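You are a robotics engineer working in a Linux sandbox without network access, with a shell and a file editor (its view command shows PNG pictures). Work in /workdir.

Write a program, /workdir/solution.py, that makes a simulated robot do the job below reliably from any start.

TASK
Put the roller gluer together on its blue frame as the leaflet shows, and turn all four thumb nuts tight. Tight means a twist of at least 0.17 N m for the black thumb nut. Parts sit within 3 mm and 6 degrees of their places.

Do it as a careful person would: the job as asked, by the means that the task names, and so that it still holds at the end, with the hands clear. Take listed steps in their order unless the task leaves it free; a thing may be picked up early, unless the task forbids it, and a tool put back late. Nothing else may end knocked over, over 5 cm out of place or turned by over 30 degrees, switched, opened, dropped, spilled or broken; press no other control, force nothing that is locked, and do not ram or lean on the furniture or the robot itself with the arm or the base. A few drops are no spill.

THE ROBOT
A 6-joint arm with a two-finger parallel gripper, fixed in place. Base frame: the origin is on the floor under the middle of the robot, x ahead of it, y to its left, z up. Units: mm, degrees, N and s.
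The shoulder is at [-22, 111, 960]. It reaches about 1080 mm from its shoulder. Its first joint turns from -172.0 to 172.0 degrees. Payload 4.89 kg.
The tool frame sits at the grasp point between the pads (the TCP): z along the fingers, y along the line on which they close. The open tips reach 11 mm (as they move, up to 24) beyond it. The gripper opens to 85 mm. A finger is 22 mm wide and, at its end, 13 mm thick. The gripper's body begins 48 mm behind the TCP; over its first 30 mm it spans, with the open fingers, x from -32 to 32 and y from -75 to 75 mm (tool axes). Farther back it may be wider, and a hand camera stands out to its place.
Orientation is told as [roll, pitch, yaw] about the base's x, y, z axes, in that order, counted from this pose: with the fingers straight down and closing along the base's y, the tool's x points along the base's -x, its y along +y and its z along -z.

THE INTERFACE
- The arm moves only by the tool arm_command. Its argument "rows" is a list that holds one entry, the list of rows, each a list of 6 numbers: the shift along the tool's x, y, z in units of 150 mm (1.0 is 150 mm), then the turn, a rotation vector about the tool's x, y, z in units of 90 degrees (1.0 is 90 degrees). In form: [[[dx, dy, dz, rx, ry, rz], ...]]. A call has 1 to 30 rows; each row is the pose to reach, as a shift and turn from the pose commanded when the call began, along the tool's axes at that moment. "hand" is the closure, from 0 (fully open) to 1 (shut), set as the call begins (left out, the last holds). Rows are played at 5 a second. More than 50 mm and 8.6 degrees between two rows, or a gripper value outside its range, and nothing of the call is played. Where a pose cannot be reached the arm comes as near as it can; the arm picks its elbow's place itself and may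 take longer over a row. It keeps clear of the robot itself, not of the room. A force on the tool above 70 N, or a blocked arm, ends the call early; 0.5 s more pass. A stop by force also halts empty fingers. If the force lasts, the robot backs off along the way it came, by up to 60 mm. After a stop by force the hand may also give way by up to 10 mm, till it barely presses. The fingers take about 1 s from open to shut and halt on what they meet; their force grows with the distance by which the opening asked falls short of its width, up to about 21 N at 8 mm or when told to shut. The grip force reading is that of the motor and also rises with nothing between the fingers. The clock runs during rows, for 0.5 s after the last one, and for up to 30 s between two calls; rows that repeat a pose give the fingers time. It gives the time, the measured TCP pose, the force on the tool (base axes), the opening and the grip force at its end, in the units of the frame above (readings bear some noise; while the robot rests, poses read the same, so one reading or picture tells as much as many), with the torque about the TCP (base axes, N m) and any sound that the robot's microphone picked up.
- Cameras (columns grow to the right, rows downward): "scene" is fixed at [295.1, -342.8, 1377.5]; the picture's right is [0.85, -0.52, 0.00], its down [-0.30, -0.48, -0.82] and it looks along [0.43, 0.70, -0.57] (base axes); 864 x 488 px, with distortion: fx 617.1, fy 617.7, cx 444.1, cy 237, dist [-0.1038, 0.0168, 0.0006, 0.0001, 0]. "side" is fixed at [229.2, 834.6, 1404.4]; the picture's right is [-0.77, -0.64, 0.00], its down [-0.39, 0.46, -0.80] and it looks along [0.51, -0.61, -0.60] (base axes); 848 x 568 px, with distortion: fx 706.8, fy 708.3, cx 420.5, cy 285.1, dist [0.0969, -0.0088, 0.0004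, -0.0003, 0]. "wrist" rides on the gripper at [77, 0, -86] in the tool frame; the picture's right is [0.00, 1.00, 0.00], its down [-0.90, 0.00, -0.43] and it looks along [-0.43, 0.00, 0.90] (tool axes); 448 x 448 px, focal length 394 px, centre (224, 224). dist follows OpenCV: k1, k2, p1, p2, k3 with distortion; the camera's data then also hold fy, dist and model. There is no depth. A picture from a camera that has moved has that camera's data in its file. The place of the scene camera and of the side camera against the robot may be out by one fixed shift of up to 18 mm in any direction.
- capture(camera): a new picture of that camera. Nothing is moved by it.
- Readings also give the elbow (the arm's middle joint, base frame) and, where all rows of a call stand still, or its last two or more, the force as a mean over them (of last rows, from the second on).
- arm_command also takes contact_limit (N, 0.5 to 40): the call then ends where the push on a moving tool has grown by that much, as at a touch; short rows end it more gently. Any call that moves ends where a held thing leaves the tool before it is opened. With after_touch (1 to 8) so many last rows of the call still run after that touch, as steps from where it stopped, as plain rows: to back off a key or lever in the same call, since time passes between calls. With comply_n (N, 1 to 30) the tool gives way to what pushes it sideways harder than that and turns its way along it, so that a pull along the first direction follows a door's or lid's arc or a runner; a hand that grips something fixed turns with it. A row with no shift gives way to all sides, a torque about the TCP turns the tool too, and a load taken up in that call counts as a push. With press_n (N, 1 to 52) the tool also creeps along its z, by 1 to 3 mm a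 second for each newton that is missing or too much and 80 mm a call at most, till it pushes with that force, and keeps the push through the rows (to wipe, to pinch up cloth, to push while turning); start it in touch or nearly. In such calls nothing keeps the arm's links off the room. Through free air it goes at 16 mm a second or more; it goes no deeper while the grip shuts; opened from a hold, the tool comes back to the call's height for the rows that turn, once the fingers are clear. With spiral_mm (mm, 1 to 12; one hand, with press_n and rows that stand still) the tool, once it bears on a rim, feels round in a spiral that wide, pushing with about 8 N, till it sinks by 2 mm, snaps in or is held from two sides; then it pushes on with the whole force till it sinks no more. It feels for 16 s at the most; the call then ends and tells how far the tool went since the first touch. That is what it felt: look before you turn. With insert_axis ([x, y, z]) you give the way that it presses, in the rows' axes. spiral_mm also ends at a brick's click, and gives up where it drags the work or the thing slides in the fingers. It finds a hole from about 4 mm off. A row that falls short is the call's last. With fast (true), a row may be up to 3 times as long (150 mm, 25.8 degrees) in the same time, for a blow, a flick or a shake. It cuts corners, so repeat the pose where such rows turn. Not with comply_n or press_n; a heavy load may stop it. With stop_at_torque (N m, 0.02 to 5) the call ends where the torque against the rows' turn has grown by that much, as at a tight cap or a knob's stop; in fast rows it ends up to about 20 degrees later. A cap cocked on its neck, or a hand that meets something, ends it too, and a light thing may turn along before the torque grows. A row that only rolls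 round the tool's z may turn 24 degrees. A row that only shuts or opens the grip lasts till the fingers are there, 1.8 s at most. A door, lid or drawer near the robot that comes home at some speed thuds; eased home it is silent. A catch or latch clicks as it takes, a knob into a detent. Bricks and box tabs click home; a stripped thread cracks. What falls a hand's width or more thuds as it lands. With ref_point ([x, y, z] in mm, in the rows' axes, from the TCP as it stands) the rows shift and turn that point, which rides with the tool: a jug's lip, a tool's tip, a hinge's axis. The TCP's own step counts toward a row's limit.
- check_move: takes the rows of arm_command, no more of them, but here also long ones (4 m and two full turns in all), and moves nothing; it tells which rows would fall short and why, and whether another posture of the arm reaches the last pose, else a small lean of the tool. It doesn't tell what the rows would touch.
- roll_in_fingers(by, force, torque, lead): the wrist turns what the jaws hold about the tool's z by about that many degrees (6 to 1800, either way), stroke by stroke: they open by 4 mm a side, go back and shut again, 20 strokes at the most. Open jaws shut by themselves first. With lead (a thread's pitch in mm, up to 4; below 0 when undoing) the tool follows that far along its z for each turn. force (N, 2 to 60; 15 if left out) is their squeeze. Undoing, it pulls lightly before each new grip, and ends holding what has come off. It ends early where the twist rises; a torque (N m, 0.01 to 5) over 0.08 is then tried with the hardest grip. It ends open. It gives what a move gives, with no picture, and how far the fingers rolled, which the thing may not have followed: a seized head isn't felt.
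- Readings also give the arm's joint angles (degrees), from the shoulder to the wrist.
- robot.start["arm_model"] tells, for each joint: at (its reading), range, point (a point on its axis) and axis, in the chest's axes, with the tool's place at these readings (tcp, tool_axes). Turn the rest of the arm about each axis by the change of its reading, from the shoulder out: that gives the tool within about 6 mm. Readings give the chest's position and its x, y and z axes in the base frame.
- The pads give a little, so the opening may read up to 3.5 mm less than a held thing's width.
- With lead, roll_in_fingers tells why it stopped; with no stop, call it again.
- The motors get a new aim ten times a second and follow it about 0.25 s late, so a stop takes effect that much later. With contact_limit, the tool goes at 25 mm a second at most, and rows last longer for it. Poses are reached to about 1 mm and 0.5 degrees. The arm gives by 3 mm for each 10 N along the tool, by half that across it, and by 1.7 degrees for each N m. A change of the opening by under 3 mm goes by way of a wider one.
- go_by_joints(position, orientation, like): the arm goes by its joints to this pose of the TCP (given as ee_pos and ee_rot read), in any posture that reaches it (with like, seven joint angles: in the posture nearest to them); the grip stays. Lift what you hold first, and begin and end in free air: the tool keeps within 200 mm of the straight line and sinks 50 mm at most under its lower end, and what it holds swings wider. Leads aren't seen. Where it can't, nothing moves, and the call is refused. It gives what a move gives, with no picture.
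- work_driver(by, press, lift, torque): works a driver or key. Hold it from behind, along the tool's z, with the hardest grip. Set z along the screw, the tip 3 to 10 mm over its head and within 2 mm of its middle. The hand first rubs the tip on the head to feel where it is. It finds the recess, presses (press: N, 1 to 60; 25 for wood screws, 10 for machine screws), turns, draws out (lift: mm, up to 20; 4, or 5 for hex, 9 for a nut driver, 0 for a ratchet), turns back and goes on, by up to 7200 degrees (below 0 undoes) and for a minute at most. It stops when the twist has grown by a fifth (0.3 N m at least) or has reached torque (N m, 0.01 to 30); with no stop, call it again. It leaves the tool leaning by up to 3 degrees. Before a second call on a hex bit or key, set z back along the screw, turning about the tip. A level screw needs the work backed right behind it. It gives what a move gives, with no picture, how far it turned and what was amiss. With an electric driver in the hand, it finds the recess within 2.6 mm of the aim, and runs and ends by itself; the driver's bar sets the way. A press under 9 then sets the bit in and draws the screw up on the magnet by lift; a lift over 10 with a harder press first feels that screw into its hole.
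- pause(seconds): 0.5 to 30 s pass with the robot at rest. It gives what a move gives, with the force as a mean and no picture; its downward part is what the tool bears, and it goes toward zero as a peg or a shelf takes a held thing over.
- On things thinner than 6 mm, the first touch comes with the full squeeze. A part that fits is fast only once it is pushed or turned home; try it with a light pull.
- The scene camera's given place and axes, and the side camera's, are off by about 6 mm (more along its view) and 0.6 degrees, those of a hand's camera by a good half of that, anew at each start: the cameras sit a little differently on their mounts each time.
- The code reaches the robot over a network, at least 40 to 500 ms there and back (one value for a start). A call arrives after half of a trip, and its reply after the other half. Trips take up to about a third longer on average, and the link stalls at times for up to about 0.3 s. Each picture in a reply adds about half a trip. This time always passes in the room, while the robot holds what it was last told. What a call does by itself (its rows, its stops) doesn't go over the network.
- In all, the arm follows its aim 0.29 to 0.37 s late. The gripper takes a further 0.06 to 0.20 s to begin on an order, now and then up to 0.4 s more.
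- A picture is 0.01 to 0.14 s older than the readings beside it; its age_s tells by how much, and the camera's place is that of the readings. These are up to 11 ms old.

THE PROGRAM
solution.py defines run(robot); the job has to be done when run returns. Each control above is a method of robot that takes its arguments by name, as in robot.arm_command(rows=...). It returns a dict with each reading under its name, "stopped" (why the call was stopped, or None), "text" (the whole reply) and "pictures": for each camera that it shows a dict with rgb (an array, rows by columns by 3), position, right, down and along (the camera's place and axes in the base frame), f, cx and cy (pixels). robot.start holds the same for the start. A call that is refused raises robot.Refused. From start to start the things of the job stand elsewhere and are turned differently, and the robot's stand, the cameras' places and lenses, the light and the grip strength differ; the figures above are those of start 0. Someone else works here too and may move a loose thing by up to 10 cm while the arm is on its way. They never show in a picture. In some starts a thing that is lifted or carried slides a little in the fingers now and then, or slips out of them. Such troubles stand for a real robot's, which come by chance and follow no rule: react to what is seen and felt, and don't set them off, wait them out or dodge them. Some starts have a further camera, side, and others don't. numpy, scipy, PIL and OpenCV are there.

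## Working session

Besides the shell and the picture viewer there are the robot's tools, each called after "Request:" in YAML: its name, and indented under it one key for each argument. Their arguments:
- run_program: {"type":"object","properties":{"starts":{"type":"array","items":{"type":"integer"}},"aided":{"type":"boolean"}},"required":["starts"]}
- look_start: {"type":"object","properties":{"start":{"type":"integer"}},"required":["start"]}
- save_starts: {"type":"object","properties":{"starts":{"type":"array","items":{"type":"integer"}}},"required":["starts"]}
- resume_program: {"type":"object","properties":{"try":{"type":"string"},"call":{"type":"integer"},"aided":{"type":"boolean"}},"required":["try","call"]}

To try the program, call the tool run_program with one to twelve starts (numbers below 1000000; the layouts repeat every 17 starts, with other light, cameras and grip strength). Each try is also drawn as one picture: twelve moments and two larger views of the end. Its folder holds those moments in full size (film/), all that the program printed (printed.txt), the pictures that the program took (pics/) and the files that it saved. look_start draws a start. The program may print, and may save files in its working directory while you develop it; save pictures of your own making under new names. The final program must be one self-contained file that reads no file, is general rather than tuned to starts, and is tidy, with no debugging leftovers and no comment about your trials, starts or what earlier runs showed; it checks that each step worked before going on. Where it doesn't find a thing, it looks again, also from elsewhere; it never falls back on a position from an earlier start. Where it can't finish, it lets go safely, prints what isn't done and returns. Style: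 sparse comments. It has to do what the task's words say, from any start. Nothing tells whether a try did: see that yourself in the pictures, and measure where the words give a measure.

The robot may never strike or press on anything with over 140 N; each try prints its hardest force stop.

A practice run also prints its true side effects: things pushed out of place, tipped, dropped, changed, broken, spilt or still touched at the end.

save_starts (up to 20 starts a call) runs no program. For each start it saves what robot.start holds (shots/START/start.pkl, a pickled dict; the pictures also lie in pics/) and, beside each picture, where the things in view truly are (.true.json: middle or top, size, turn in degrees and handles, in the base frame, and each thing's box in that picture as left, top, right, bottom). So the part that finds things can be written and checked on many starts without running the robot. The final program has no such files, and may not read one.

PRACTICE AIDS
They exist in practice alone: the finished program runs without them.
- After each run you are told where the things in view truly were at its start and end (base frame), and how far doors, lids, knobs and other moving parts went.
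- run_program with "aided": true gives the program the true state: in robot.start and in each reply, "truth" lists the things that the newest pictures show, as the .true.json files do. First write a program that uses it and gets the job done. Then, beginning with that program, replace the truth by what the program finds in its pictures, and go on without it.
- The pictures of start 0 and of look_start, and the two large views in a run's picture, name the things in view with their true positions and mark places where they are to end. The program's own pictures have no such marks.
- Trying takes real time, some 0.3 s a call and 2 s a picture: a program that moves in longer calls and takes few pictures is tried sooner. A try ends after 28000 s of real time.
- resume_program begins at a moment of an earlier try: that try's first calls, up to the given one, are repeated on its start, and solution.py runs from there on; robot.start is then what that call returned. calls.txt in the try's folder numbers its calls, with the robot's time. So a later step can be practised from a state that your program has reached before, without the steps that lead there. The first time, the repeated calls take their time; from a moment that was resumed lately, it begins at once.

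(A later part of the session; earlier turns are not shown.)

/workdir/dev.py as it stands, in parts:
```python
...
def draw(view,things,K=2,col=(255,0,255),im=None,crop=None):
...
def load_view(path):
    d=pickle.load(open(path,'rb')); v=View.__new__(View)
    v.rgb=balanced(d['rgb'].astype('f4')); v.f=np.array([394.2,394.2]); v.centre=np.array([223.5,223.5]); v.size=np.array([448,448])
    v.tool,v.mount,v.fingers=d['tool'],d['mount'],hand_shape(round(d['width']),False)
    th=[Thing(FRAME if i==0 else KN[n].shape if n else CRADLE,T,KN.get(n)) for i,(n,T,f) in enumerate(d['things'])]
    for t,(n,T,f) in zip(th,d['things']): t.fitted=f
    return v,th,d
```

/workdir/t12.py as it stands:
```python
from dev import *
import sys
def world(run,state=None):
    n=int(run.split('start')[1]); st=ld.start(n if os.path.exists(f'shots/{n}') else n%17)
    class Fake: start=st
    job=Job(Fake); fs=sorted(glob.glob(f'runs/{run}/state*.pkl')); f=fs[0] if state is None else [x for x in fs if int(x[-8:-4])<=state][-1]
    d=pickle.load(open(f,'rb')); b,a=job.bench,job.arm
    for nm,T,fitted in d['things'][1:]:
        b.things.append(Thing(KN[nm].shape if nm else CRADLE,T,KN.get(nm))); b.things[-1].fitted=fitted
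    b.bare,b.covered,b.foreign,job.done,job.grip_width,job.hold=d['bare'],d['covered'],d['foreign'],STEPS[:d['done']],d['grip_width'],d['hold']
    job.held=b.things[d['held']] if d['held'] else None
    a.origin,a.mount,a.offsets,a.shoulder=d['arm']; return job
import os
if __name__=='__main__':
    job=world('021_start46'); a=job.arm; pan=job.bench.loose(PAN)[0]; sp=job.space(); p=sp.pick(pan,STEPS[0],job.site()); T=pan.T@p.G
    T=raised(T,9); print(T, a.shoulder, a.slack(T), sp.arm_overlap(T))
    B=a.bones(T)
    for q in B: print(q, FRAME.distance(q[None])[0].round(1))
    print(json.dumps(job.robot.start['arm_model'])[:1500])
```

Request:
run_program:
  starts: [300,301,302,303,304,305,306,307,308,309,310,311]

```text
start 300: the program ran to its end; ended at 1614 s after 385 calls; force stops 0; side effects: none; picture: runs/031_start300/film.png
truly, at the start (base frame, mm): brass lower bearing middle [814.0, -334.0, 750.0], turned 25.0 degrees; brass lower bearing middle [478.0, -242.0, 750.0], turned -34.0 degrees; white middle bearing middle [642.0, -624.0, 760.0], turned -59.0 degrees; white middle bearing middle [730.0, -281.0, 760.0], turned -60.0 degrees; red top bearing middle [610.0, -283.0, 750.0], turned -173.0 degrees; red top bearing middle [776.0, -411.0, 750.0], turned 129.0 degrees; orange glue pan middle [738.0, -540.0, 752.0], turned 21.0 degrees; brass glue roller middle [573.0, -530.0, 776.0], turned -178.0 degrees; green press roller middle [482.0, -418.0, 768.0], turned -58.0 degrees; silver bridge plate middle [343.0, -459.0, 753.0], turned -87.0 degrees; yellow rubber buffer middle [424.0, -273.0, 745.0], turned -77.0 degrees; yellow rubber buffer middle [365.0, -234.0, 745.0], turned 136.0 degrees; cream feed plate middle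 [444.0, -498.0, 745.0], turned 9.0 degrees; purple guide bar middle [688.0, -352.0, 747.0], turned -79.0 degrees; black thumb nut middle [540.0, -213.0, 748.0], turned 34.0 degrees; black thumb nut middle [464.0, -357.0, 748.0], turned -67.0 degrees
truly, at the end (base frame, mm): brass lower bearing middle [503.0, -375.0, 774.0], turned -179.0 degrees; brass lower bearing middle [607.0, -375.0, 774.0], turned 0.0 degrees; white middle bearing middle [607.0, -375.0, 805.0], turned 0.0 degrees; white middle bearing middle [503.0, -375.0, 805.0], turned 0.0 degrees; red top bearing middle [503.0, -375.0, 836.0], turned -180.0 degrees; red top bearing middle [608.0, -375.0, 836.0], turned -180.0 degrees; orange glue pan middle [556.0, -375.0, 764.0], turned -180.0 degrees; brass glue roller middle [543.0, -375.0, 785.0], turned -180.0 degrees; green press roller middle [556.0, -375.0, 825.0], turned 0.0 degrees; silver bridge plate middle [556.0, -375.0, 859.0], turned 0.0 degrees; yellow rubber buffer middle [608.0, -356.0, 859.0], turned -114.0 degrees; yellow rubber buffer middle [504.0, -395.0, 859.0], turned 121.0 degrees; cream feed plate middle [547.0, -288.0, 804.0], turned 180.0 degrees; purple guide bar middle [530.0, -279.0, 816.0], turned 0.0 degrees; black thumb nut middle [607.0, -355.0, 872.0], turned -92.0 degrees; black thumb nut middle [529.0, -252.0, 831.0], turned 145.0 degrees
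The gluer is together, and its four thumb nuts are tight.
done 18 calls 385 2480s MB 395 cpu 295

start 301: the program ran to its end; ended at 631 s after 191 calls; force stops 0; side effects: none; picture: runs/031_start301/film.png
truly, at the start (base frame, mm): brass lower bearing middle [831.0, 410.0, 750.0], turned 4.0 degrees; brass lower bearing middle [695.0, 455.0, 750.0], turned -16.0 degrees; white middle bearing middle [774.0, 494.0, 760.0], turned -142.0 degrees; white middle bearing middle [784.0, 628.0, 760.0], turned -146.0 degrees; red top bearing middle [692.0, 564.0, 750.0], turned -76.0 degrees; red top bearing middle [830.0, 567.0, 750.0], turned -156.0 degrees; orange glue pan middle [953.0, 579.0, 752.0], turned 17.0 degrees; brass glue roller middle [843.0, 300.0, 764.0], turned 92.0 degrees; green press roller middle [621.0, 281.0, 756.0], turned 85.0 degrees; silver bridge plate middle [922.0, 168.0, 753.0], turned -5.0 degrees; yellow rubber buffer middle [813.0, 179.0, 745.0], turned 96.0 degrees; yellow rubber buffer middle [1011.0, 276.0, 745.0], turned 78.0 degrees; cream feed plate middle [936.0, 266.0, 745.0], turned -94.0 degrees; purple guide bar middle [969.0, 482.0, 747.0], turned -88.0 degrees; black thumb nut middle [740.0, 164.0, 748.0], turned -34.0 degrees; black thumb nut middle [696.0, 267.0, 748.0], turned 49.0 degrees
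truly, at the end (base frame, mm): brass lower bearing middle [775.0, 303.0, 774.0], turned -90.0 degrees; brass lower bearing middle [775.0, 407.0, 774.0], turned -90.0 degrees; white middle bearing middle [775.0, 407.0, 805.0], turned -90.0 degrees; white middle bearing middle [775.0, 303.0, 805.0], turned 90.0 degrees; red top bearing middle [775.0, 407.0, 836.0], turned -90.0 degrees; red top bearing middle [775.0, 303.0, 836.0], turned -89.0 degrees; orange glue pan middle [775.0, 356.0, 764.0], turned -90.0 degrees; brass glue roller middle [775.0, 342.0, 785.0], turned -90.0 degrees; green press roller middle [775.0, 355.0, 825.0], turned 90.0 degrees; silver bridge plate middle [984.0, 141.0, 753.0], turned 2.0 degrees; yellow rubber buffer middle [813.0, 179.0, 745.0], turned 96.0 degrees; yellow rubber buffer middle [1011.0, 276.0, 745.0], turned 78.0 degrees; cream feed plate middle [936.0, 266.0, 745.0], turned -94.0 degrees; purple guide bar middle [969.0, 482.0, 747.0], turned -88.0 degrees; black thumb nut middle [740.0, 164.0, 748.0], turned -34.0 degrees; black thumb nut middle [696.0, 267.0, 748.0], turned 49.0 degrees
Stopped: the silver bridge plate cannot be gripped.
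Not fitted: silver bridge plate, yellow rubber buffer, yellow rubber buffer, black thumb nut, black thumb nut, cream feed plate, purple guide bar, black thumb nut, black thumb nut
done 9 calls 191 1569s MB 363 cpu 369

start 302: the program ran to its end; ended at 1332 s after 303 calls; force stops 0; side effects: none; picture: runs/031_start302/film.png
truly, at the start (base frame, mm): brass lower bearing middle [751.0, 478.0, 750.0], turned 55.0 degrees; brass lower bearing middle [571.0, 463.0, 750.0], turned 128.0 degrees; white middle bearing middle [562.0, 414.0, 760.0], turned 73.0 degrees; white middle bearing middle [693.0, 476.0, 760.0], turned -4.0 degrees; red top bearing middle [538.0, 604.0, 750.0], turned 1.0 degrees; red top bearing middle [834.0, 564.0, 750.0], turned 58.0 degrees; orange glue pan middle [911.0, 588.0, 752.0], turned -92.0 degrees; brass glue roller middle [903.0, 328.0, 764.0], turned -70.0 degrees; green press roller middle [747.0, 372.0, 761.0], turned 55.0 degrees; silver bridge plate middle [821.0, 153.0, 753.0], turned -14.0 degrees; yellow rubber buffer middle [592.0, 271.0, 745.0], turned -28.0 degrees; yellow rubber buffer middle [545.0, 162.0, 745.0], turned -38.0 degrees; cream feed plate middle [855.0, 251.0, 745.0], turned -81.0 degrees; purple guide bar middle [609.0, 574.0, 747.0], turned -164.0 degrees; black thumb nut middle [675.0, 222.0, 748.0], turned -2.0 degrees; black thumb nut middle [621.0, 198.0, 748.0], turned 170.0 degrees
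truly, at the end (base frame, mm): brass lower bearing middle [675.0, 303.0, 774.0], turned 90.0 degrees; brass lower bearing middle [675.0, 407.0, 774.0], turned 90.0 degrees; white middle bearing middle [675.0, 408.0, 805.0], turned 90.0 degrees; white middle bearing middle [675.0, 303.0, 805.0], turned 90.0 degrees; red top bearing middle [675.0, 407.0, 836.0], turned -90.0 degrees; red top bearing middle [675.0, 303.0, 836.0], turned 89.0 degrees; orange glue pan middle [676.0, 355.0, 764.0], turned 90.0 degrees; brass glue roller middle [675.0, 341.0, 785.0], turned -90.0 degrees; green press roller middle [675.0, 354.0, 825.0], turned 90.0 degrees; silver bridge plate middle [675.0, 356.0, 859.0], turned 90.0 degrees; yellow rubber buffer middle [695.0, 303.0, 859.0], turned -68.0 degrees; yellow rubber buffer middle [656.0, 407.0, 859.0], turned 88.0 degrees; cream feed plate middle [589.0, 345.0, 804.0], turned -90.0 degrees; purple guide bar middle [579.0, 329.0, 816.0], turned -90.0 degrees; black thumb nut middle [607.0, 329.0, 831.0], turned -41.0 degrees; black thumb nut middle [552.0, 329.0, 831.0], turned -8.0 degrees
The gluer is together, and its four thumb nuts are tight.
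done 18 calls 303 1940s MB 375 cpu 147

start 303: the program ran to its end; ended at 1320 s after 301 calls; force stops 0; side effects: none; picture: runs/031_start303/film.png
truly, at the start (base frame, mm): brass lower bearing middle [799.0, -145.0, 750.0], turned 80.0 degrees; brass lower bearing middle [809.0, 162.0, 750.0], turned -138.0 degrees; white middle bearing middle [572.0, -152.0, 760.0], turned -179.0 degrees; white middle bearing middle [759.0, -24.0, 760.0], turned -166.0 degrees; red top bearing middle [683.0, 188.0, 750.0], turned -171.0 degrees; red top bearing middle [677.0, -171.0, 750.0], turned 157.0 degrees; orange glue pan middle [852.0, -56.0, 752.0], turned -12.0 degrees; brass glue roller middle [527.0, 121.0, 764.0], turned -104.0 degrees; green press roller middle [870.0, 74.0, 756.0], turned 166.0 degrees; silver bridge plate middle [397.0, -54.0, 753.0], turned -100.0 degrees; yellow rubber buffer middle [480.0, 175.0, 745.0], turned -114.0 degrees; yellow rubber buffer middle [352.0, 178.0, 745.0], turned 175.0 degrees; cream feed plate middle [502.0, -70.0, 745.0], turned -171.0 degrees; purple guide bar middle [748.0, -129.0, 747.0], turned 10.0 degrees; black thumb nut middle [519.0, 239.0, 748.0], turned 17.0 degrees; black thumb nut middle [404.0, 127.0, 748.0], turned -157.0 degrees
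truly, at the end (base frame, mm): brass lower bearing middle [553.0, 75.0, 774.0], turned 0.0 degrees; brass lower bearing middle [657.0, 75.0, 774.0], turned -180.0 degrees; white middle bearing middle [553.0, 75.0, 805.0], turned 0.0 degrees; white middle bearing middle [658.0, 75.0, 805.0], turned 0.0 degrees; red top bearing middle [553.0, 75.0, 836.0], turned 0.0 degrees; red top bearing middle [657.0, 75.0, 836.0], turned -180.0 degrees; orange glue pan middle [604.0, 74.0, 764.0], turned 0.0 degrees; brass glue roller middle [592.0, 75.0, 785.0], turned -180.0 degrees; green press roller middle [604.0, 75.0, 825.0], turned -180.0 degrees; silver bridge plate middle [606.0, 75.0, 859.0], turned 0.0 degrees; yellow rubber buffer middle [552.0, 55.0, 859.0], turned -127.0 degrees; yellow rubber buffer middle [657.0, 95.0, 859.0], turned 174.0 degrees; cream feed plate middle [595.0, 162.0, 804.0], turned 180.0 degrees; purple guide bar middle [578.0, 171.0, 816.0], turned 0.0 degrees; black thumb nut middle [579.0, 143.0, 831.0], turned -179.0 degrees; black thumb nut middle [657.0, 95.0, 872.0], turned -72.0 degrees
The gluer is together, and its four thumb nuts are tight.
done 18 calls 301 1996s MB 357 cpu 122

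start 304: the program ran to its end; ended at 1648 s after 385 calls; force stops 0; side effects: none; picture: runs/031_start304/film.png
truly, at the start (base frame, mm): brass lower bearing middle [708.0, 451.0, 750.0], turned -137.0 degrees; brass lower bearing middle [599.0, 193.0, 750.0], turned -146.0 degrees; white middle bearing middle [852.0, 450.0, 760.0], turned 49.0 degrees; white middle bearing middle [632.0, 441.0, 760.0], turned -108.0 degrees; red top bearing middle [913.0, 494.0, 750.0], turned 111.0 degrees; red top bearing middle [768.0, 508.0, 750.0], turned -40.0 degrees; orange glue pan middle [636.0, 365.0, 752.0], turned -78.0 degrees; brass glue roller middle [875.0, 68.0, 764.0], turned 104.0 degrees; green press roller middle [674.0, 74.0, 756.0], turned -145.0 degrees; silver bridge plate middle [919.0, 115.0, 753.0], turned 115.0 degrees; yellow rubber buffer middle [731.0, 132.0, 745.0], turned 43.0 degrees; yellow rubber buffer middle [785.0, 34.0, 745.0], turned 102.0 degrees; cream feed plate middle [803.0, 149.0, 745.0], turned 171.0 degrees; purple guide bar middle [963.0, 398.0, 747.0], turned -9.0 degrees; black thumb nut middle [581.0, 19.0, 748.0], turned 97.0 degrees; black thumb nut middle [576.0, 108.0, 748.0], turned 71.0 degrees
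truly, at the end (base frame, mm): brass lower bearing middle [724.0, 307.0, 774.0], turned -90.0 degrees; brass lower bearing middle [725.0, 203.0, 774.0], turned 91.0 degrees; white middle bearing middle [725.0, 203.0, 805.0], turned 90.0 degrees; white middle bearing middle [725.0, 308.0, 805.0], turned -90.0 degrees; red top bearing middle [725.0, 203.0, 836.0], turned 90.0 degrees; red top bearing middle [725.0, 308.0, 836.0], turned -90.0 degrees; orange glue pan middle [725.0, 255.0, 764.0], turned 90.0 degrees; brass glue roller middle [724.0, 243.0, 785.0], turned -90.0 degrees; green press roller middle [725.0, 254.0, 825.0], turned -90.0 degrees; silver bridge plate middle [726.0, 256.0, 859.0], turned -90.0 degrees; yellow rubber buffer middle [705.0, 308.0, 859.0], turned -32.0 degrees; yellow rubber buffer middle [745.0, 203.0, 859.0], turned -167.0 degrees; cream feed plate middle [637.0, 246.0, 804.0], turned -90.0 degrees; purple guide bar middle [629.0, 230.0, 816.0], turned 90.0 degrees; black thumb nut middle [705.0, 307.0, 872.0], turned -39.0 degrees; black thumb nut middle [744.0, 203.0, 872.0], turned -105.0 degrees
The gluer is together, and its four thumb nuts are tight.
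done 18 calls 385 2583s MB 360 cpu 352

start 305: the program ran to its end; ended at 1687 s after 456 calls; force stops 0; side effects: none; picture: runs/031_start305/film.png
truly, at the start (base frame, mm): brass lower bearing middle [596.0, 81.0, 750.0], turned -98.0 degrees; brass lower bearing middle [686.0, 353.0, 750.0], turned -53.0 degrees; white middle bearing middle [617.0, 341.0, 760.0], turned -165.0 degrees; white middle bearing middle [927.0, 14.0, 760.0], turned -11.0 degrees; red top bearing middle [696.0, 406.0, 750.0], turned 60.0 degrees; red top bearing middle [616.0, 425.0, 750.0], turned 0.0 degrees; orange glue pan middle [556.0, 415.0, 752.0], turned 176.0 degrees; brass glue roller middle [630.0, -18.0, 764.0], turned 44.0 degrees; green press roller middle [783.0, 354.0, 756.0], turned -76.0 degrees; silver bridge plate middle [800.0, -45.0, 753.0], turned -2.0 degrees; yellow rubber buffer middle [729.0, 162.0, 745.0], turned -13.0 degrees; yellow rubber buffer middle [720.0, 69.0, 745.0], turned 91.0 degrees; cream feed plate middle [803.0, 54.0, 745.0], turned -73.0 degrees; purple guide bar middle [891.0, 356.0, 747.0], turned -37.0 degrees; black thumb nut middle [592.0, 208.0, 748.0], turned -61.0 degrees; black thumb nut middle [518.0, -5.0, 748.0], turned -129.0 degrees
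truly, at the end (base frame, mm): brass lower bearing middle [675.0, 103.0, 774.0], turned -91.0 degrees; brass lower bearing middle [675.0, 208.0, 774.0], turned -90.0 degrees; white middle bearing middle [675.0, 102.0, 805.0], turned -90.0 degrees; white middle bearing middle [675.0, 207.0, 805.0], turned 90.0 degrees; red top bearing middle [675.0, 207.0, 836.0], turned 90.0 degrees; red top bearing middle [675.0, 104.0, 836.0], turned 90.0 degrees; orange glue pan middle [676.0, 155.0, 764.0], turned -90.0 degrees; brass glue roller middle [675.0, 142.0, 785.0], turned -90.0 degrees; green press roller middle [675.0, 155.0, 825.0], turned 90.0 degrees; silver bridge plate middle [676.0, 155.0, 859.0], turned 90.0 degrees; yellow rubber buffer middle [694.0, 102.0, 859.0], turned -112.0 degrees; yellow rubber buffer middle [656.0, 208.0, 859.0], turned -153.0 degrees; cream feed plate middle [587.0, 145.0, 804.0], turned -90.0 degrees; purple guide bar middle [579.0, 128.0, 816.0], turned -90.0 degrees; black thumb nut middle [552.0, 129.0, 831.0], turned -100.0 degrees; black thumb nut middle [694.0, 103.0, 872.0], turned 78.0 degrees
The gluer is together, and its four thumb nuts are tight.
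done 18 calls 456 2680s MB 375 cpu 200

start 306: the program ran to its end; ended at 1328 s after 284 calls; force stops 0; side effects: none; picture: runs/031_start306/film.png
truly, at the start (base frame, mm): brass lower bearing middle [927.0, 331.0, 750.0], turned 179.0 degrees; brass lower bearing middle [548.0, 474.0, 750.0], turned 107.0 degrees; white middle bearing middle [610.0, 461.0, 760.0], turned 171.0 degrees; white middle bearing middle [816.0, 442.0, 760.0], turned 128.0 degrees; red top bearing middle [611.0, 379.0, 750.0], turned -11.0 degrees; red top bearing middle [671.0, 534.0, 750.0], turned 111.0 degrees; orange glue pan middle [691.0, 431.0, 752.0], turned -78.0 degrees; brass glue roller middle [825.0, 267.0, 776.0], turned -93.0 degrees; green press roller middle [678.0, 121.0, 756.0], turned 62.0 degrees; silver bridge plate middle [830.0, 38.0, 753.0], turned 1.0 degrees; yellow rubber buffer middle [552.0, 187.0, 745.0], turned -122.0 degrees; yellow rubber buffer middle [757.0, 131.0, 745.0], turned 97.0 degrees; cream feed plate middle [836.0, 135.0, 745.0], turned -92.0 degrees; purple guide bar middle [546.0, 381.0, 747.0], turned 156.0 degrees; black thumb nut middle [704.0, 102.0, 748.0], turned 46.0 degrees; black thumb nut middle [708.0, 374.0, 748.0], turned 97.0 degrees
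truly, at the end (base frame, mm): brass lower bearing middle [674.0, 203.0, 774.0], turned 90.0 degrees; brass lower bearing middle [674.0, 307.0, 774.0], turned 90.0 degrees; white middle bearing middle [674.0, 204.0, 805.0], turned 90.0 degrees; white middle bearing middle [675.0, 308.0, 805.0], turned 90.0 degrees; red top bearing middle [675.0, 203.0, 836.0], turned -90.0 degrees; red top bearing middle [675.0, 308.0, 836.0], turned 90.0 degrees; orange glue pan middle [675.0, 255.0, 764.0], turned 90.0 degrees; brass glue roller middle [674.0, 242.0, 785.0], turned -90.0 degrees; green press roller middle [674.0, 254.0, 825.0], turned 90.0 degrees; silver bridge plate middle [675.0, 256.0, 859.0], turned 90.0 degrees; yellow rubber buffer middle [656.0, 308.0, 859.0], turned -7.0 degrees; yellow rubber buffer middle [694.0, 203.0, 859.0], turned 113.0 degrees; cream feed plate middle [587.0, 246.0, 804.0], turned -90.0 degrees; purple guide bar middle [580.0, 230.0, 816.0], turned 90.0 degrees; black thumb nut middle [552.0, 229.0, 831.0], turned -119.0 degrees; black thumb nut middle [694.0, 203.0, 872.0], turned -83.0 degrees
The gluer is together, and its four thumb nuts are tight.
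done 18 calls 284 1967s MB 380 cpu 131

start 307: the program ran to its end; ended at 1326 s after 330 calls; force stops 0; side effects: none; picture: runs/031_start307/film.png
truly, at the start (base frame, mm): brass lower bearing middle [562.0, 390.0, 750.0], turned 176.0 degrees; brass lower bearing middle [499.0, 216.0, 750.0], turned -163.0 degrees; white middle bearing middle [468.0, 33.0, 760.0], turned -24.0 degrees; white middle bearing middle [634.0, 419.0, 760.0], turned 172.0 degrees; red top bearing middle [537.0, 309.0, 750.0], turned 66.0 degrees; red top bearing middle [478.0, 404.0, 750.0], turned -114.0 degrees; orange glue pan middle [767.0, 371.0, 752.0], turned 78.0 degrees; brass glue roller middle [738.0, 172.0, 776.0], turned -90.0 degrees; green press roller middle [603.0, 46.0, 756.0], turned -170.0 degrees; silver bridge plate middle [713.0, -55.0, 753.0], turned 2.0 degrees; yellow rubber buffer middle [800.0, 249.0, 745.0], turned 141.0 degrees; yellow rubber buffer middle [579.0, 254.0, 745.0], turned 57.0 degrees; cream feed plate middle [754.0, 52.0, 745.0], turned 82.0 degrees; purple guide bar middle [652.0, 335.0, 747.0], turned -132.0 degrees; black thumb nut middle [445.0, 272.0, 748.0], turned 149.0 degrees; black thumb nut middle [475.0, -62.0, 748.0], turned -58.0 degrees
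truly, at the end (base frame, mm): brass lower bearing middle [575.0, 207.0, 774.0], turned -90.0 degrees; brass lower bearing middle [575.0, 103.0, 774.0], turned -90.0 degrees; white middle bearing middle [575.0, 207.0, 805.0], turned 90.0 degrees; white middle bearing middle [575.0, 103.0, 805.0], turned -90.0 degrees; red top bearing middle [575.0, 208.0, 836.0], turned 90.0 degrees; red top bearing middle [575.0, 103.0, 836.0], turned -90.0 degrees; orange glue pan middle [575.0, 155.0, 764.0], turned 90.0 degrees; brass glue roller middle [575.0, 142.0, 785.0], turned -90.0 degrees; green press roller middle [575.0, 155.0, 825.0], turned -90.0 degrees; silver bridge plate middle [576.0, 156.0, 859.0], turned 90.0 degrees; yellow rubber buffer middle [594.0, 104.0, 859.0], turned 166.0 degrees; yellow rubber buffer middle [555.0, 207.0, 859.0], turned 180.0 degrees; cream feed plate middle [489.0, 146.0, 804.0], turned -90.0 degrees; purple guide bar middle [479.0, 129.0, 816.0], turned -90.0 degrees; black thumb nut middle [507.0, 129.0, 831.0], turned 39.0 degrees; black thumb nut middle [555.0, 207.0, 872.0], turned 179.0 degrees
The gluer is together, and its four thumb nuts are tight.
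done 18 calls 330 2110s MB 375 cpu 157

start 308: the program ran to its end; ended at 1465 s after 354 calls; force stops 0; side effects: none; picture: runs/031_start308/film.png
truly, at the start (base frame, mm): brass lower bearing middle [497.0, 417.0, 750.0], turned -174.0 degrees; brass lower bearing middle [440.0, 68.0, 750.0], turned -139.0 degrees; white middle bearing middle [484.0, 125.0, 760.0], turned 90.0 degrees; white middle bearing middle [825.0, 343.0, 760.0], turned -35.0 degrees; red top bearing middle [553.0, 477.0, 750.0], turned -107.0 degrees; red top bearing middle [787.0, 462.0, 750.0], turned 123.0 degrees; orange glue pan middle [593.0, 403.0, 752.0], turned -117.0 degrees; brass glue roller middle [581.0, 113.0, 773.0], turned -77.0 degrees; green press roller middle [740.0, 95.0, 756.0], turned -175.0 degrees; silver bridge plate middle [751.0, -5.0, 753.0], turned 145.0 degrees; yellow rubber buffer middle [620.0, 0.0, 745.0], turned -126.0 degrees; yellow rubber buffer middle [437.0, -19.0, 745.0], turned -9.0 degrees; cream feed plate middle [550.0, 49.0, 745.0], turned -174.0 degrees; purple guide bar middle [722.0, 396.0, 747.0], turned -80.0 degrees; black thumb nut middle [446.0, -60.0, 748.0], turned -149.0 degrees; black thumb nut middle [474.0, 259.0, 748.0], turned 8.0 degrees
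truly, at the end (base frame, mm): brass lower bearing middle [575.0, 153.0, 774.0], turned -90.0 degrees; brass lower bearing middle [575.0, 257.0, 774.0], turned -90.0 degrees; white middle bearing middle [575.0, 258.0, 805.0], turned 90.0 degrees; white middle bearing middle [575.0, 153.0, 805.0], turned -90.0 degrees; red top bearing middle [575.0, 153.0, 836.0], turned -90.0 degrees; red top bearing middle [575.0, 258.0, 836.0], turned 90.0 degrees; orange glue pan middle [575.0, 204.0, 764.0], turned -90.0 degrees; brass glue roller middle [575.0, 191.0, 785.0], turned -90.0 degrees; green press roller middle [575.0, 204.0, 825.0], turned -90.0 degrees; silver bridge plate middle [576.0, 206.0, 859.0], turned -90.0 degrees; yellow rubber buffer middle [594.0, 153.0, 859.0], turned -111.0 degrees; yellow rubber buffer middle [555.0, 257.0, 859.0], turned 127.0 degrees; cream feed plate middle [488.0, 195.0, 804.0], turned -90.0 degrees; purple guide bar middle [480.0, 179.0, 816.0], turned -90.0 degrees; black thumb nut middle [452.0, 179.0, 831.0], turned -165.0 degrees; black thumb nut middle [555.0, 257.0, 872.0], turned -82.0 degrees
The gluer is together, and its four thumb nuts are tight.
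done 18 calls 354 2137s MB 359 cpu 131

start 309: the program ran to its end; ended at 1370 s after 316 calls; force stops 0; side effects: none; picture: runs/031_start309/film.png
truly, at the start (base frame, mm): brass lower bearing middle [710.0, 287.0, 750.0], turned -132.0 degrees; brass lower bearing middle [769.0, 334.0, 750.0], turned -99.0 degrees; white middle bearing middle [639.0, 75.0, 760.0], turned 140.0 degrees; white middle bearing middle [848.0, 356.0, 760.0], turned -155.0 degrees; red top bearing middle [641.0, 264.0, 750.0], turned -103.0 degrees; red top bearing middle [697.0, 221.0, 750.0], turned 18.0 degrees; orange glue pan middle [966.0, 316.0, 752.0], turned -87.0 degrees; brass glue roller middle [949.0, 64.0, 773.0], turned -42.0 degrees; green press roller middle [685.0, -8.0, 756.0], turned 177.0 degrees; silver bridge plate middle [918.0, -62.0, 753.0], turned -6.0 degrees; yellow rubber buffer middle [758.0, 44.0, 745.0], turned 170.0 degrees; yellow rubber buffer middle [817.0, -35.0, 745.0], turned 120.0 degrees; cream feed plate middle [923.0, 50.0, 745.0], turned -125.0 degrees; purple guide bar middle [687.0, 403.0, 747.0], turned 64.0 degrees; black thumb nut middle [656.0, -73.0, 748.0], turned 6.0 degrees; black thumb nut middle [635.0, 219.0, 748.0], turned 41.0 degrees
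truly, at the end (base frame, mm): brass lower bearing middle [775.0, 208.0, 774.0], turned -90.0 degrees; brass lower bearing middle [775.0, 103.0, 774.0], turned -91.0 degrees; white middle bearing middle [775.0, 207.0, 805.0], turned 91.0 degrees; white middle bearing middle [775.0, 103.0, 805.0], turned -89.0 degrees; red top bearing middle [775.0, 207.0, 836.0], turned -90.0 degrees; red top bearing middle [775.0, 103.0, 836.0], turned -90.0 degrees; orange glue pan middle [776.0, 155.0, 764.0], turned 90.0 degrees; brass glue roller middle [775.0, 141.0, 785.0], turned -90.0 degrees; green press roller middle [775.0, 154.0, 825.0], turned -90.0 degrees; silver bridge plate middle [776.0, 154.0, 859.0], turned 90.0 degrees; yellow rubber buffer middle [755.0, 207.0, 859.0], turned 80.0 degrees; yellow rubber buffer middle [794.0, 102.0, 859.0], turned 139.0 degrees; cream feed plate middle [688.0, 146.0, 804.0], turned -91.0 degrees; purple guide bar middle [680.0, 130.0, 816.0], turned 90.0 degrees; black thumb nut middle [707.0, 129.0, 831.0], turned -96.0 degrees; black thumb nut middle [755.0, 207.0, 872.0], turned -122.0 degrees
The gluer is together, and its four thumb nuts are tight.
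done 18 calls 316 2105s MB 369 cpu 134

start 310: the program ran to its end; ended at 1332 s after 299 calls; force stops 0; side effects: none; picture: runs/031_start310/film.png
truly, at the start (base frame, mm): brass lower bearing middle [720.0, 519.0, 750.0], turned -81.0 degrees; brass lower bearing middle [707.0, 422.0, 750.0], turned 95.0 degrees; white middle bearing middle [620.0, 538.0, 760.0], turned 11.0 degrees; white middle bearing middle [756.0, 573.0, 760.0], turned 24.0 degrees; red top bearing middle [590.0, 463.0, 750.0], turned -65.0 degrees; red top bearing middle [707.0, 573.0, 750.0], turned -162.0 degrees; orange glue pan middle [840.0, 497.0, 752.0], turned -82.0 degrees; brass glue roller middle [957.0, 424.0, 764.0], turned -83.0 degrees; green press roller middle [832.0, 417.0, 756.0], turned 0.0 degrees; silver bridge plate middle [918.0, 86.0, 753.0], turned 175.0 degrees; yellow rubber buffer middle [964.0, 284.0, 745.0], turned -176.0 degrees; yellow rubber buffer middle [606.0, 237.0, 745.0], turned 110.0 degrees; cream feed plate middle [880.0, 195.0, 745.0], turned -113.0 degrees; purple guide bar middle [708.0, 113.0, 747.0], turned 145.0 degrees; black thumb nut middle [618.0, 392.0, 748.0], turned 63.0 degrees; black thumb nut middle [622.0, 194.0, 748.0], turned -23.0 degrees
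truly, at the end (base frame, mm): brass lower bearing middle [725.0, 357.0, 774.0], turned -90.0 degrees; brass lower bearing middle [725.0, 253.0, 774.0], turned 90.0 degrees; white middle bearing middle [725.0, 357.0, 805.0], turned 90.0 degrees; white middle bearing middle [724.0, 253.0, 805.0], turned 90.0 degrees; red top bearing middle [725.0, 358.0, 836.0], turned -90.0 degrees; red top bearing middle [725.0, 253.0, 836.0], turned -90.0 degrees; orange glue pan middle [725.0, 305.0, 764.0], turned -90.0 degrees; brass glue roller middle [725.0, 292.0, 785.0], turned -90.0 degrees; green press roller middle [725.0, 305.0, 825.0], turned 90.0 degrees; silver bridge plate middle [725.0, 306.0, 859.0], turned -90.0 degrees; yellow rubber buffer middle [705.0, 358.0, 859.0], turned 174.0 degrees; yellow rubber buffer middle [745.0, 253.0, 859.0], turned -124.0 degrees; cream feed plate middle [639.0, 295.0, 804.0], turned -90.0 degrees; purple guide bar middle [629.0, 279.0, 816.0], turned -90.0 degrees; black thumb nut middle [657.0, 279.0, 831.0], turned -85.0 degrees; black thumb nut middle [705.0, 357.0, 872.0], turned 169.0 degrees
The gluer is together, and its four thumb nuts are tight.
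done 18 calls 299 2051s MB 374 cpu 159

start 311: the program ran to its end; ended at 1334 s after 292 calls; force stops 0; side effects: none; picture: runs/031_start311/film.png
truly, at the start (base frame, mm): brass lower bearing middle [696.0, 376.0, 750.0], turned 154.0 degrees; brass lower bearing middle [659.0, 295.0, 750.0], turned 145.0 degrees; white middle bearing middle [875.0, 326.0, 760.0], turned 114.0 degrees; white middle bearing middle [599.0, 478.0, 760.0], turned -164.0 degrees; red top bearing middle [591.0, 331.0, 750.0], turned -92.0 degrees; red top bearing middle [772.0, 369.0, 750.0], turned -42.0 degrees; orange glue pan middle [932.0, 431.0, 752.0], turned -43.0 degrees; brass glue roller middle [950.0, 163.0, 764.0], turned 85.0 degrees; green press roller middle [643.0, 96.0, 756.0], turned 36.0 degrees; silver bridge plate middle [873.0, -18.0, 753.0], turned 4.0 degrees; yellow rubber buffer middle [571.0, -6.0, 745.0], turned -178.0 degrees; yellow rubber buffer middle [610.0, 21.0, 745.0], turned -17.0 degrees; cream feed plate middle [837.0, 85.0, 745.0], turned 177.0 degrees; purple guide bar middle [849.0, 409.0, 747.0], turned 10.0 degrees; black thumb nut middle [604.0, 273.0, 748.0], turned -55.0 degrees; black thumb nut middle [738.0, 36.0, 748.0], turned -41.0 degrees
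truly, at the end (base frame, mm): brass lower bearing middle [725.0, 257.0, 774.0], turned 89.0 degrees; brass lower bearing middle [725.0, 153.0, 774.0], turned -90.0 degrees; white middle bearing middle [725.0, 257.0, 805.0], turned 90.0 degrees; white middle bearing middle [725.0, 153.0, 805.0], turned -90.0 degrees; red top bearing middle [725.0, 153.0, 836.0], turned -90.0 degrees; red top bearing middle [725.0, 258.0, 836.0], turned -90.0 degrees; orange glue pan middle [725.0, 204.0, 764.0], turned -90.0 degrees; brass glue roller middle [725.0, 192.0, 785.0], turned -90.0 degrees; green press roller middle [725.0, 204.0, 825.0], turned 90.0 degrees; silver bridge plate middle [726.0, 205.0, 859.0], turned 90.0 degrees; yellow rubber buffer middle [745.0, 153.0, 859.0], turned 169.0 degrees; yellow rubber buffer middle [706.0, 257.0, 859.0], turned -27.0 degrees; cream feed plate middle [639.0, 196.0, 804.0], turned -90.0 degrees; purple guide bar middle [629.0, 179.0, 816.0], turned 90.0 degrees; black thumb nut middle [744.0, 153.0, 872.0], turned -175.0 degrees; black thumb nut middle [705.0, 257.0, 872.0], turned -111.0 degrees
The gluer is together, and its four thumb nuts are tight.
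done 18 calls 292 1934s MB 366 cpu 139
```

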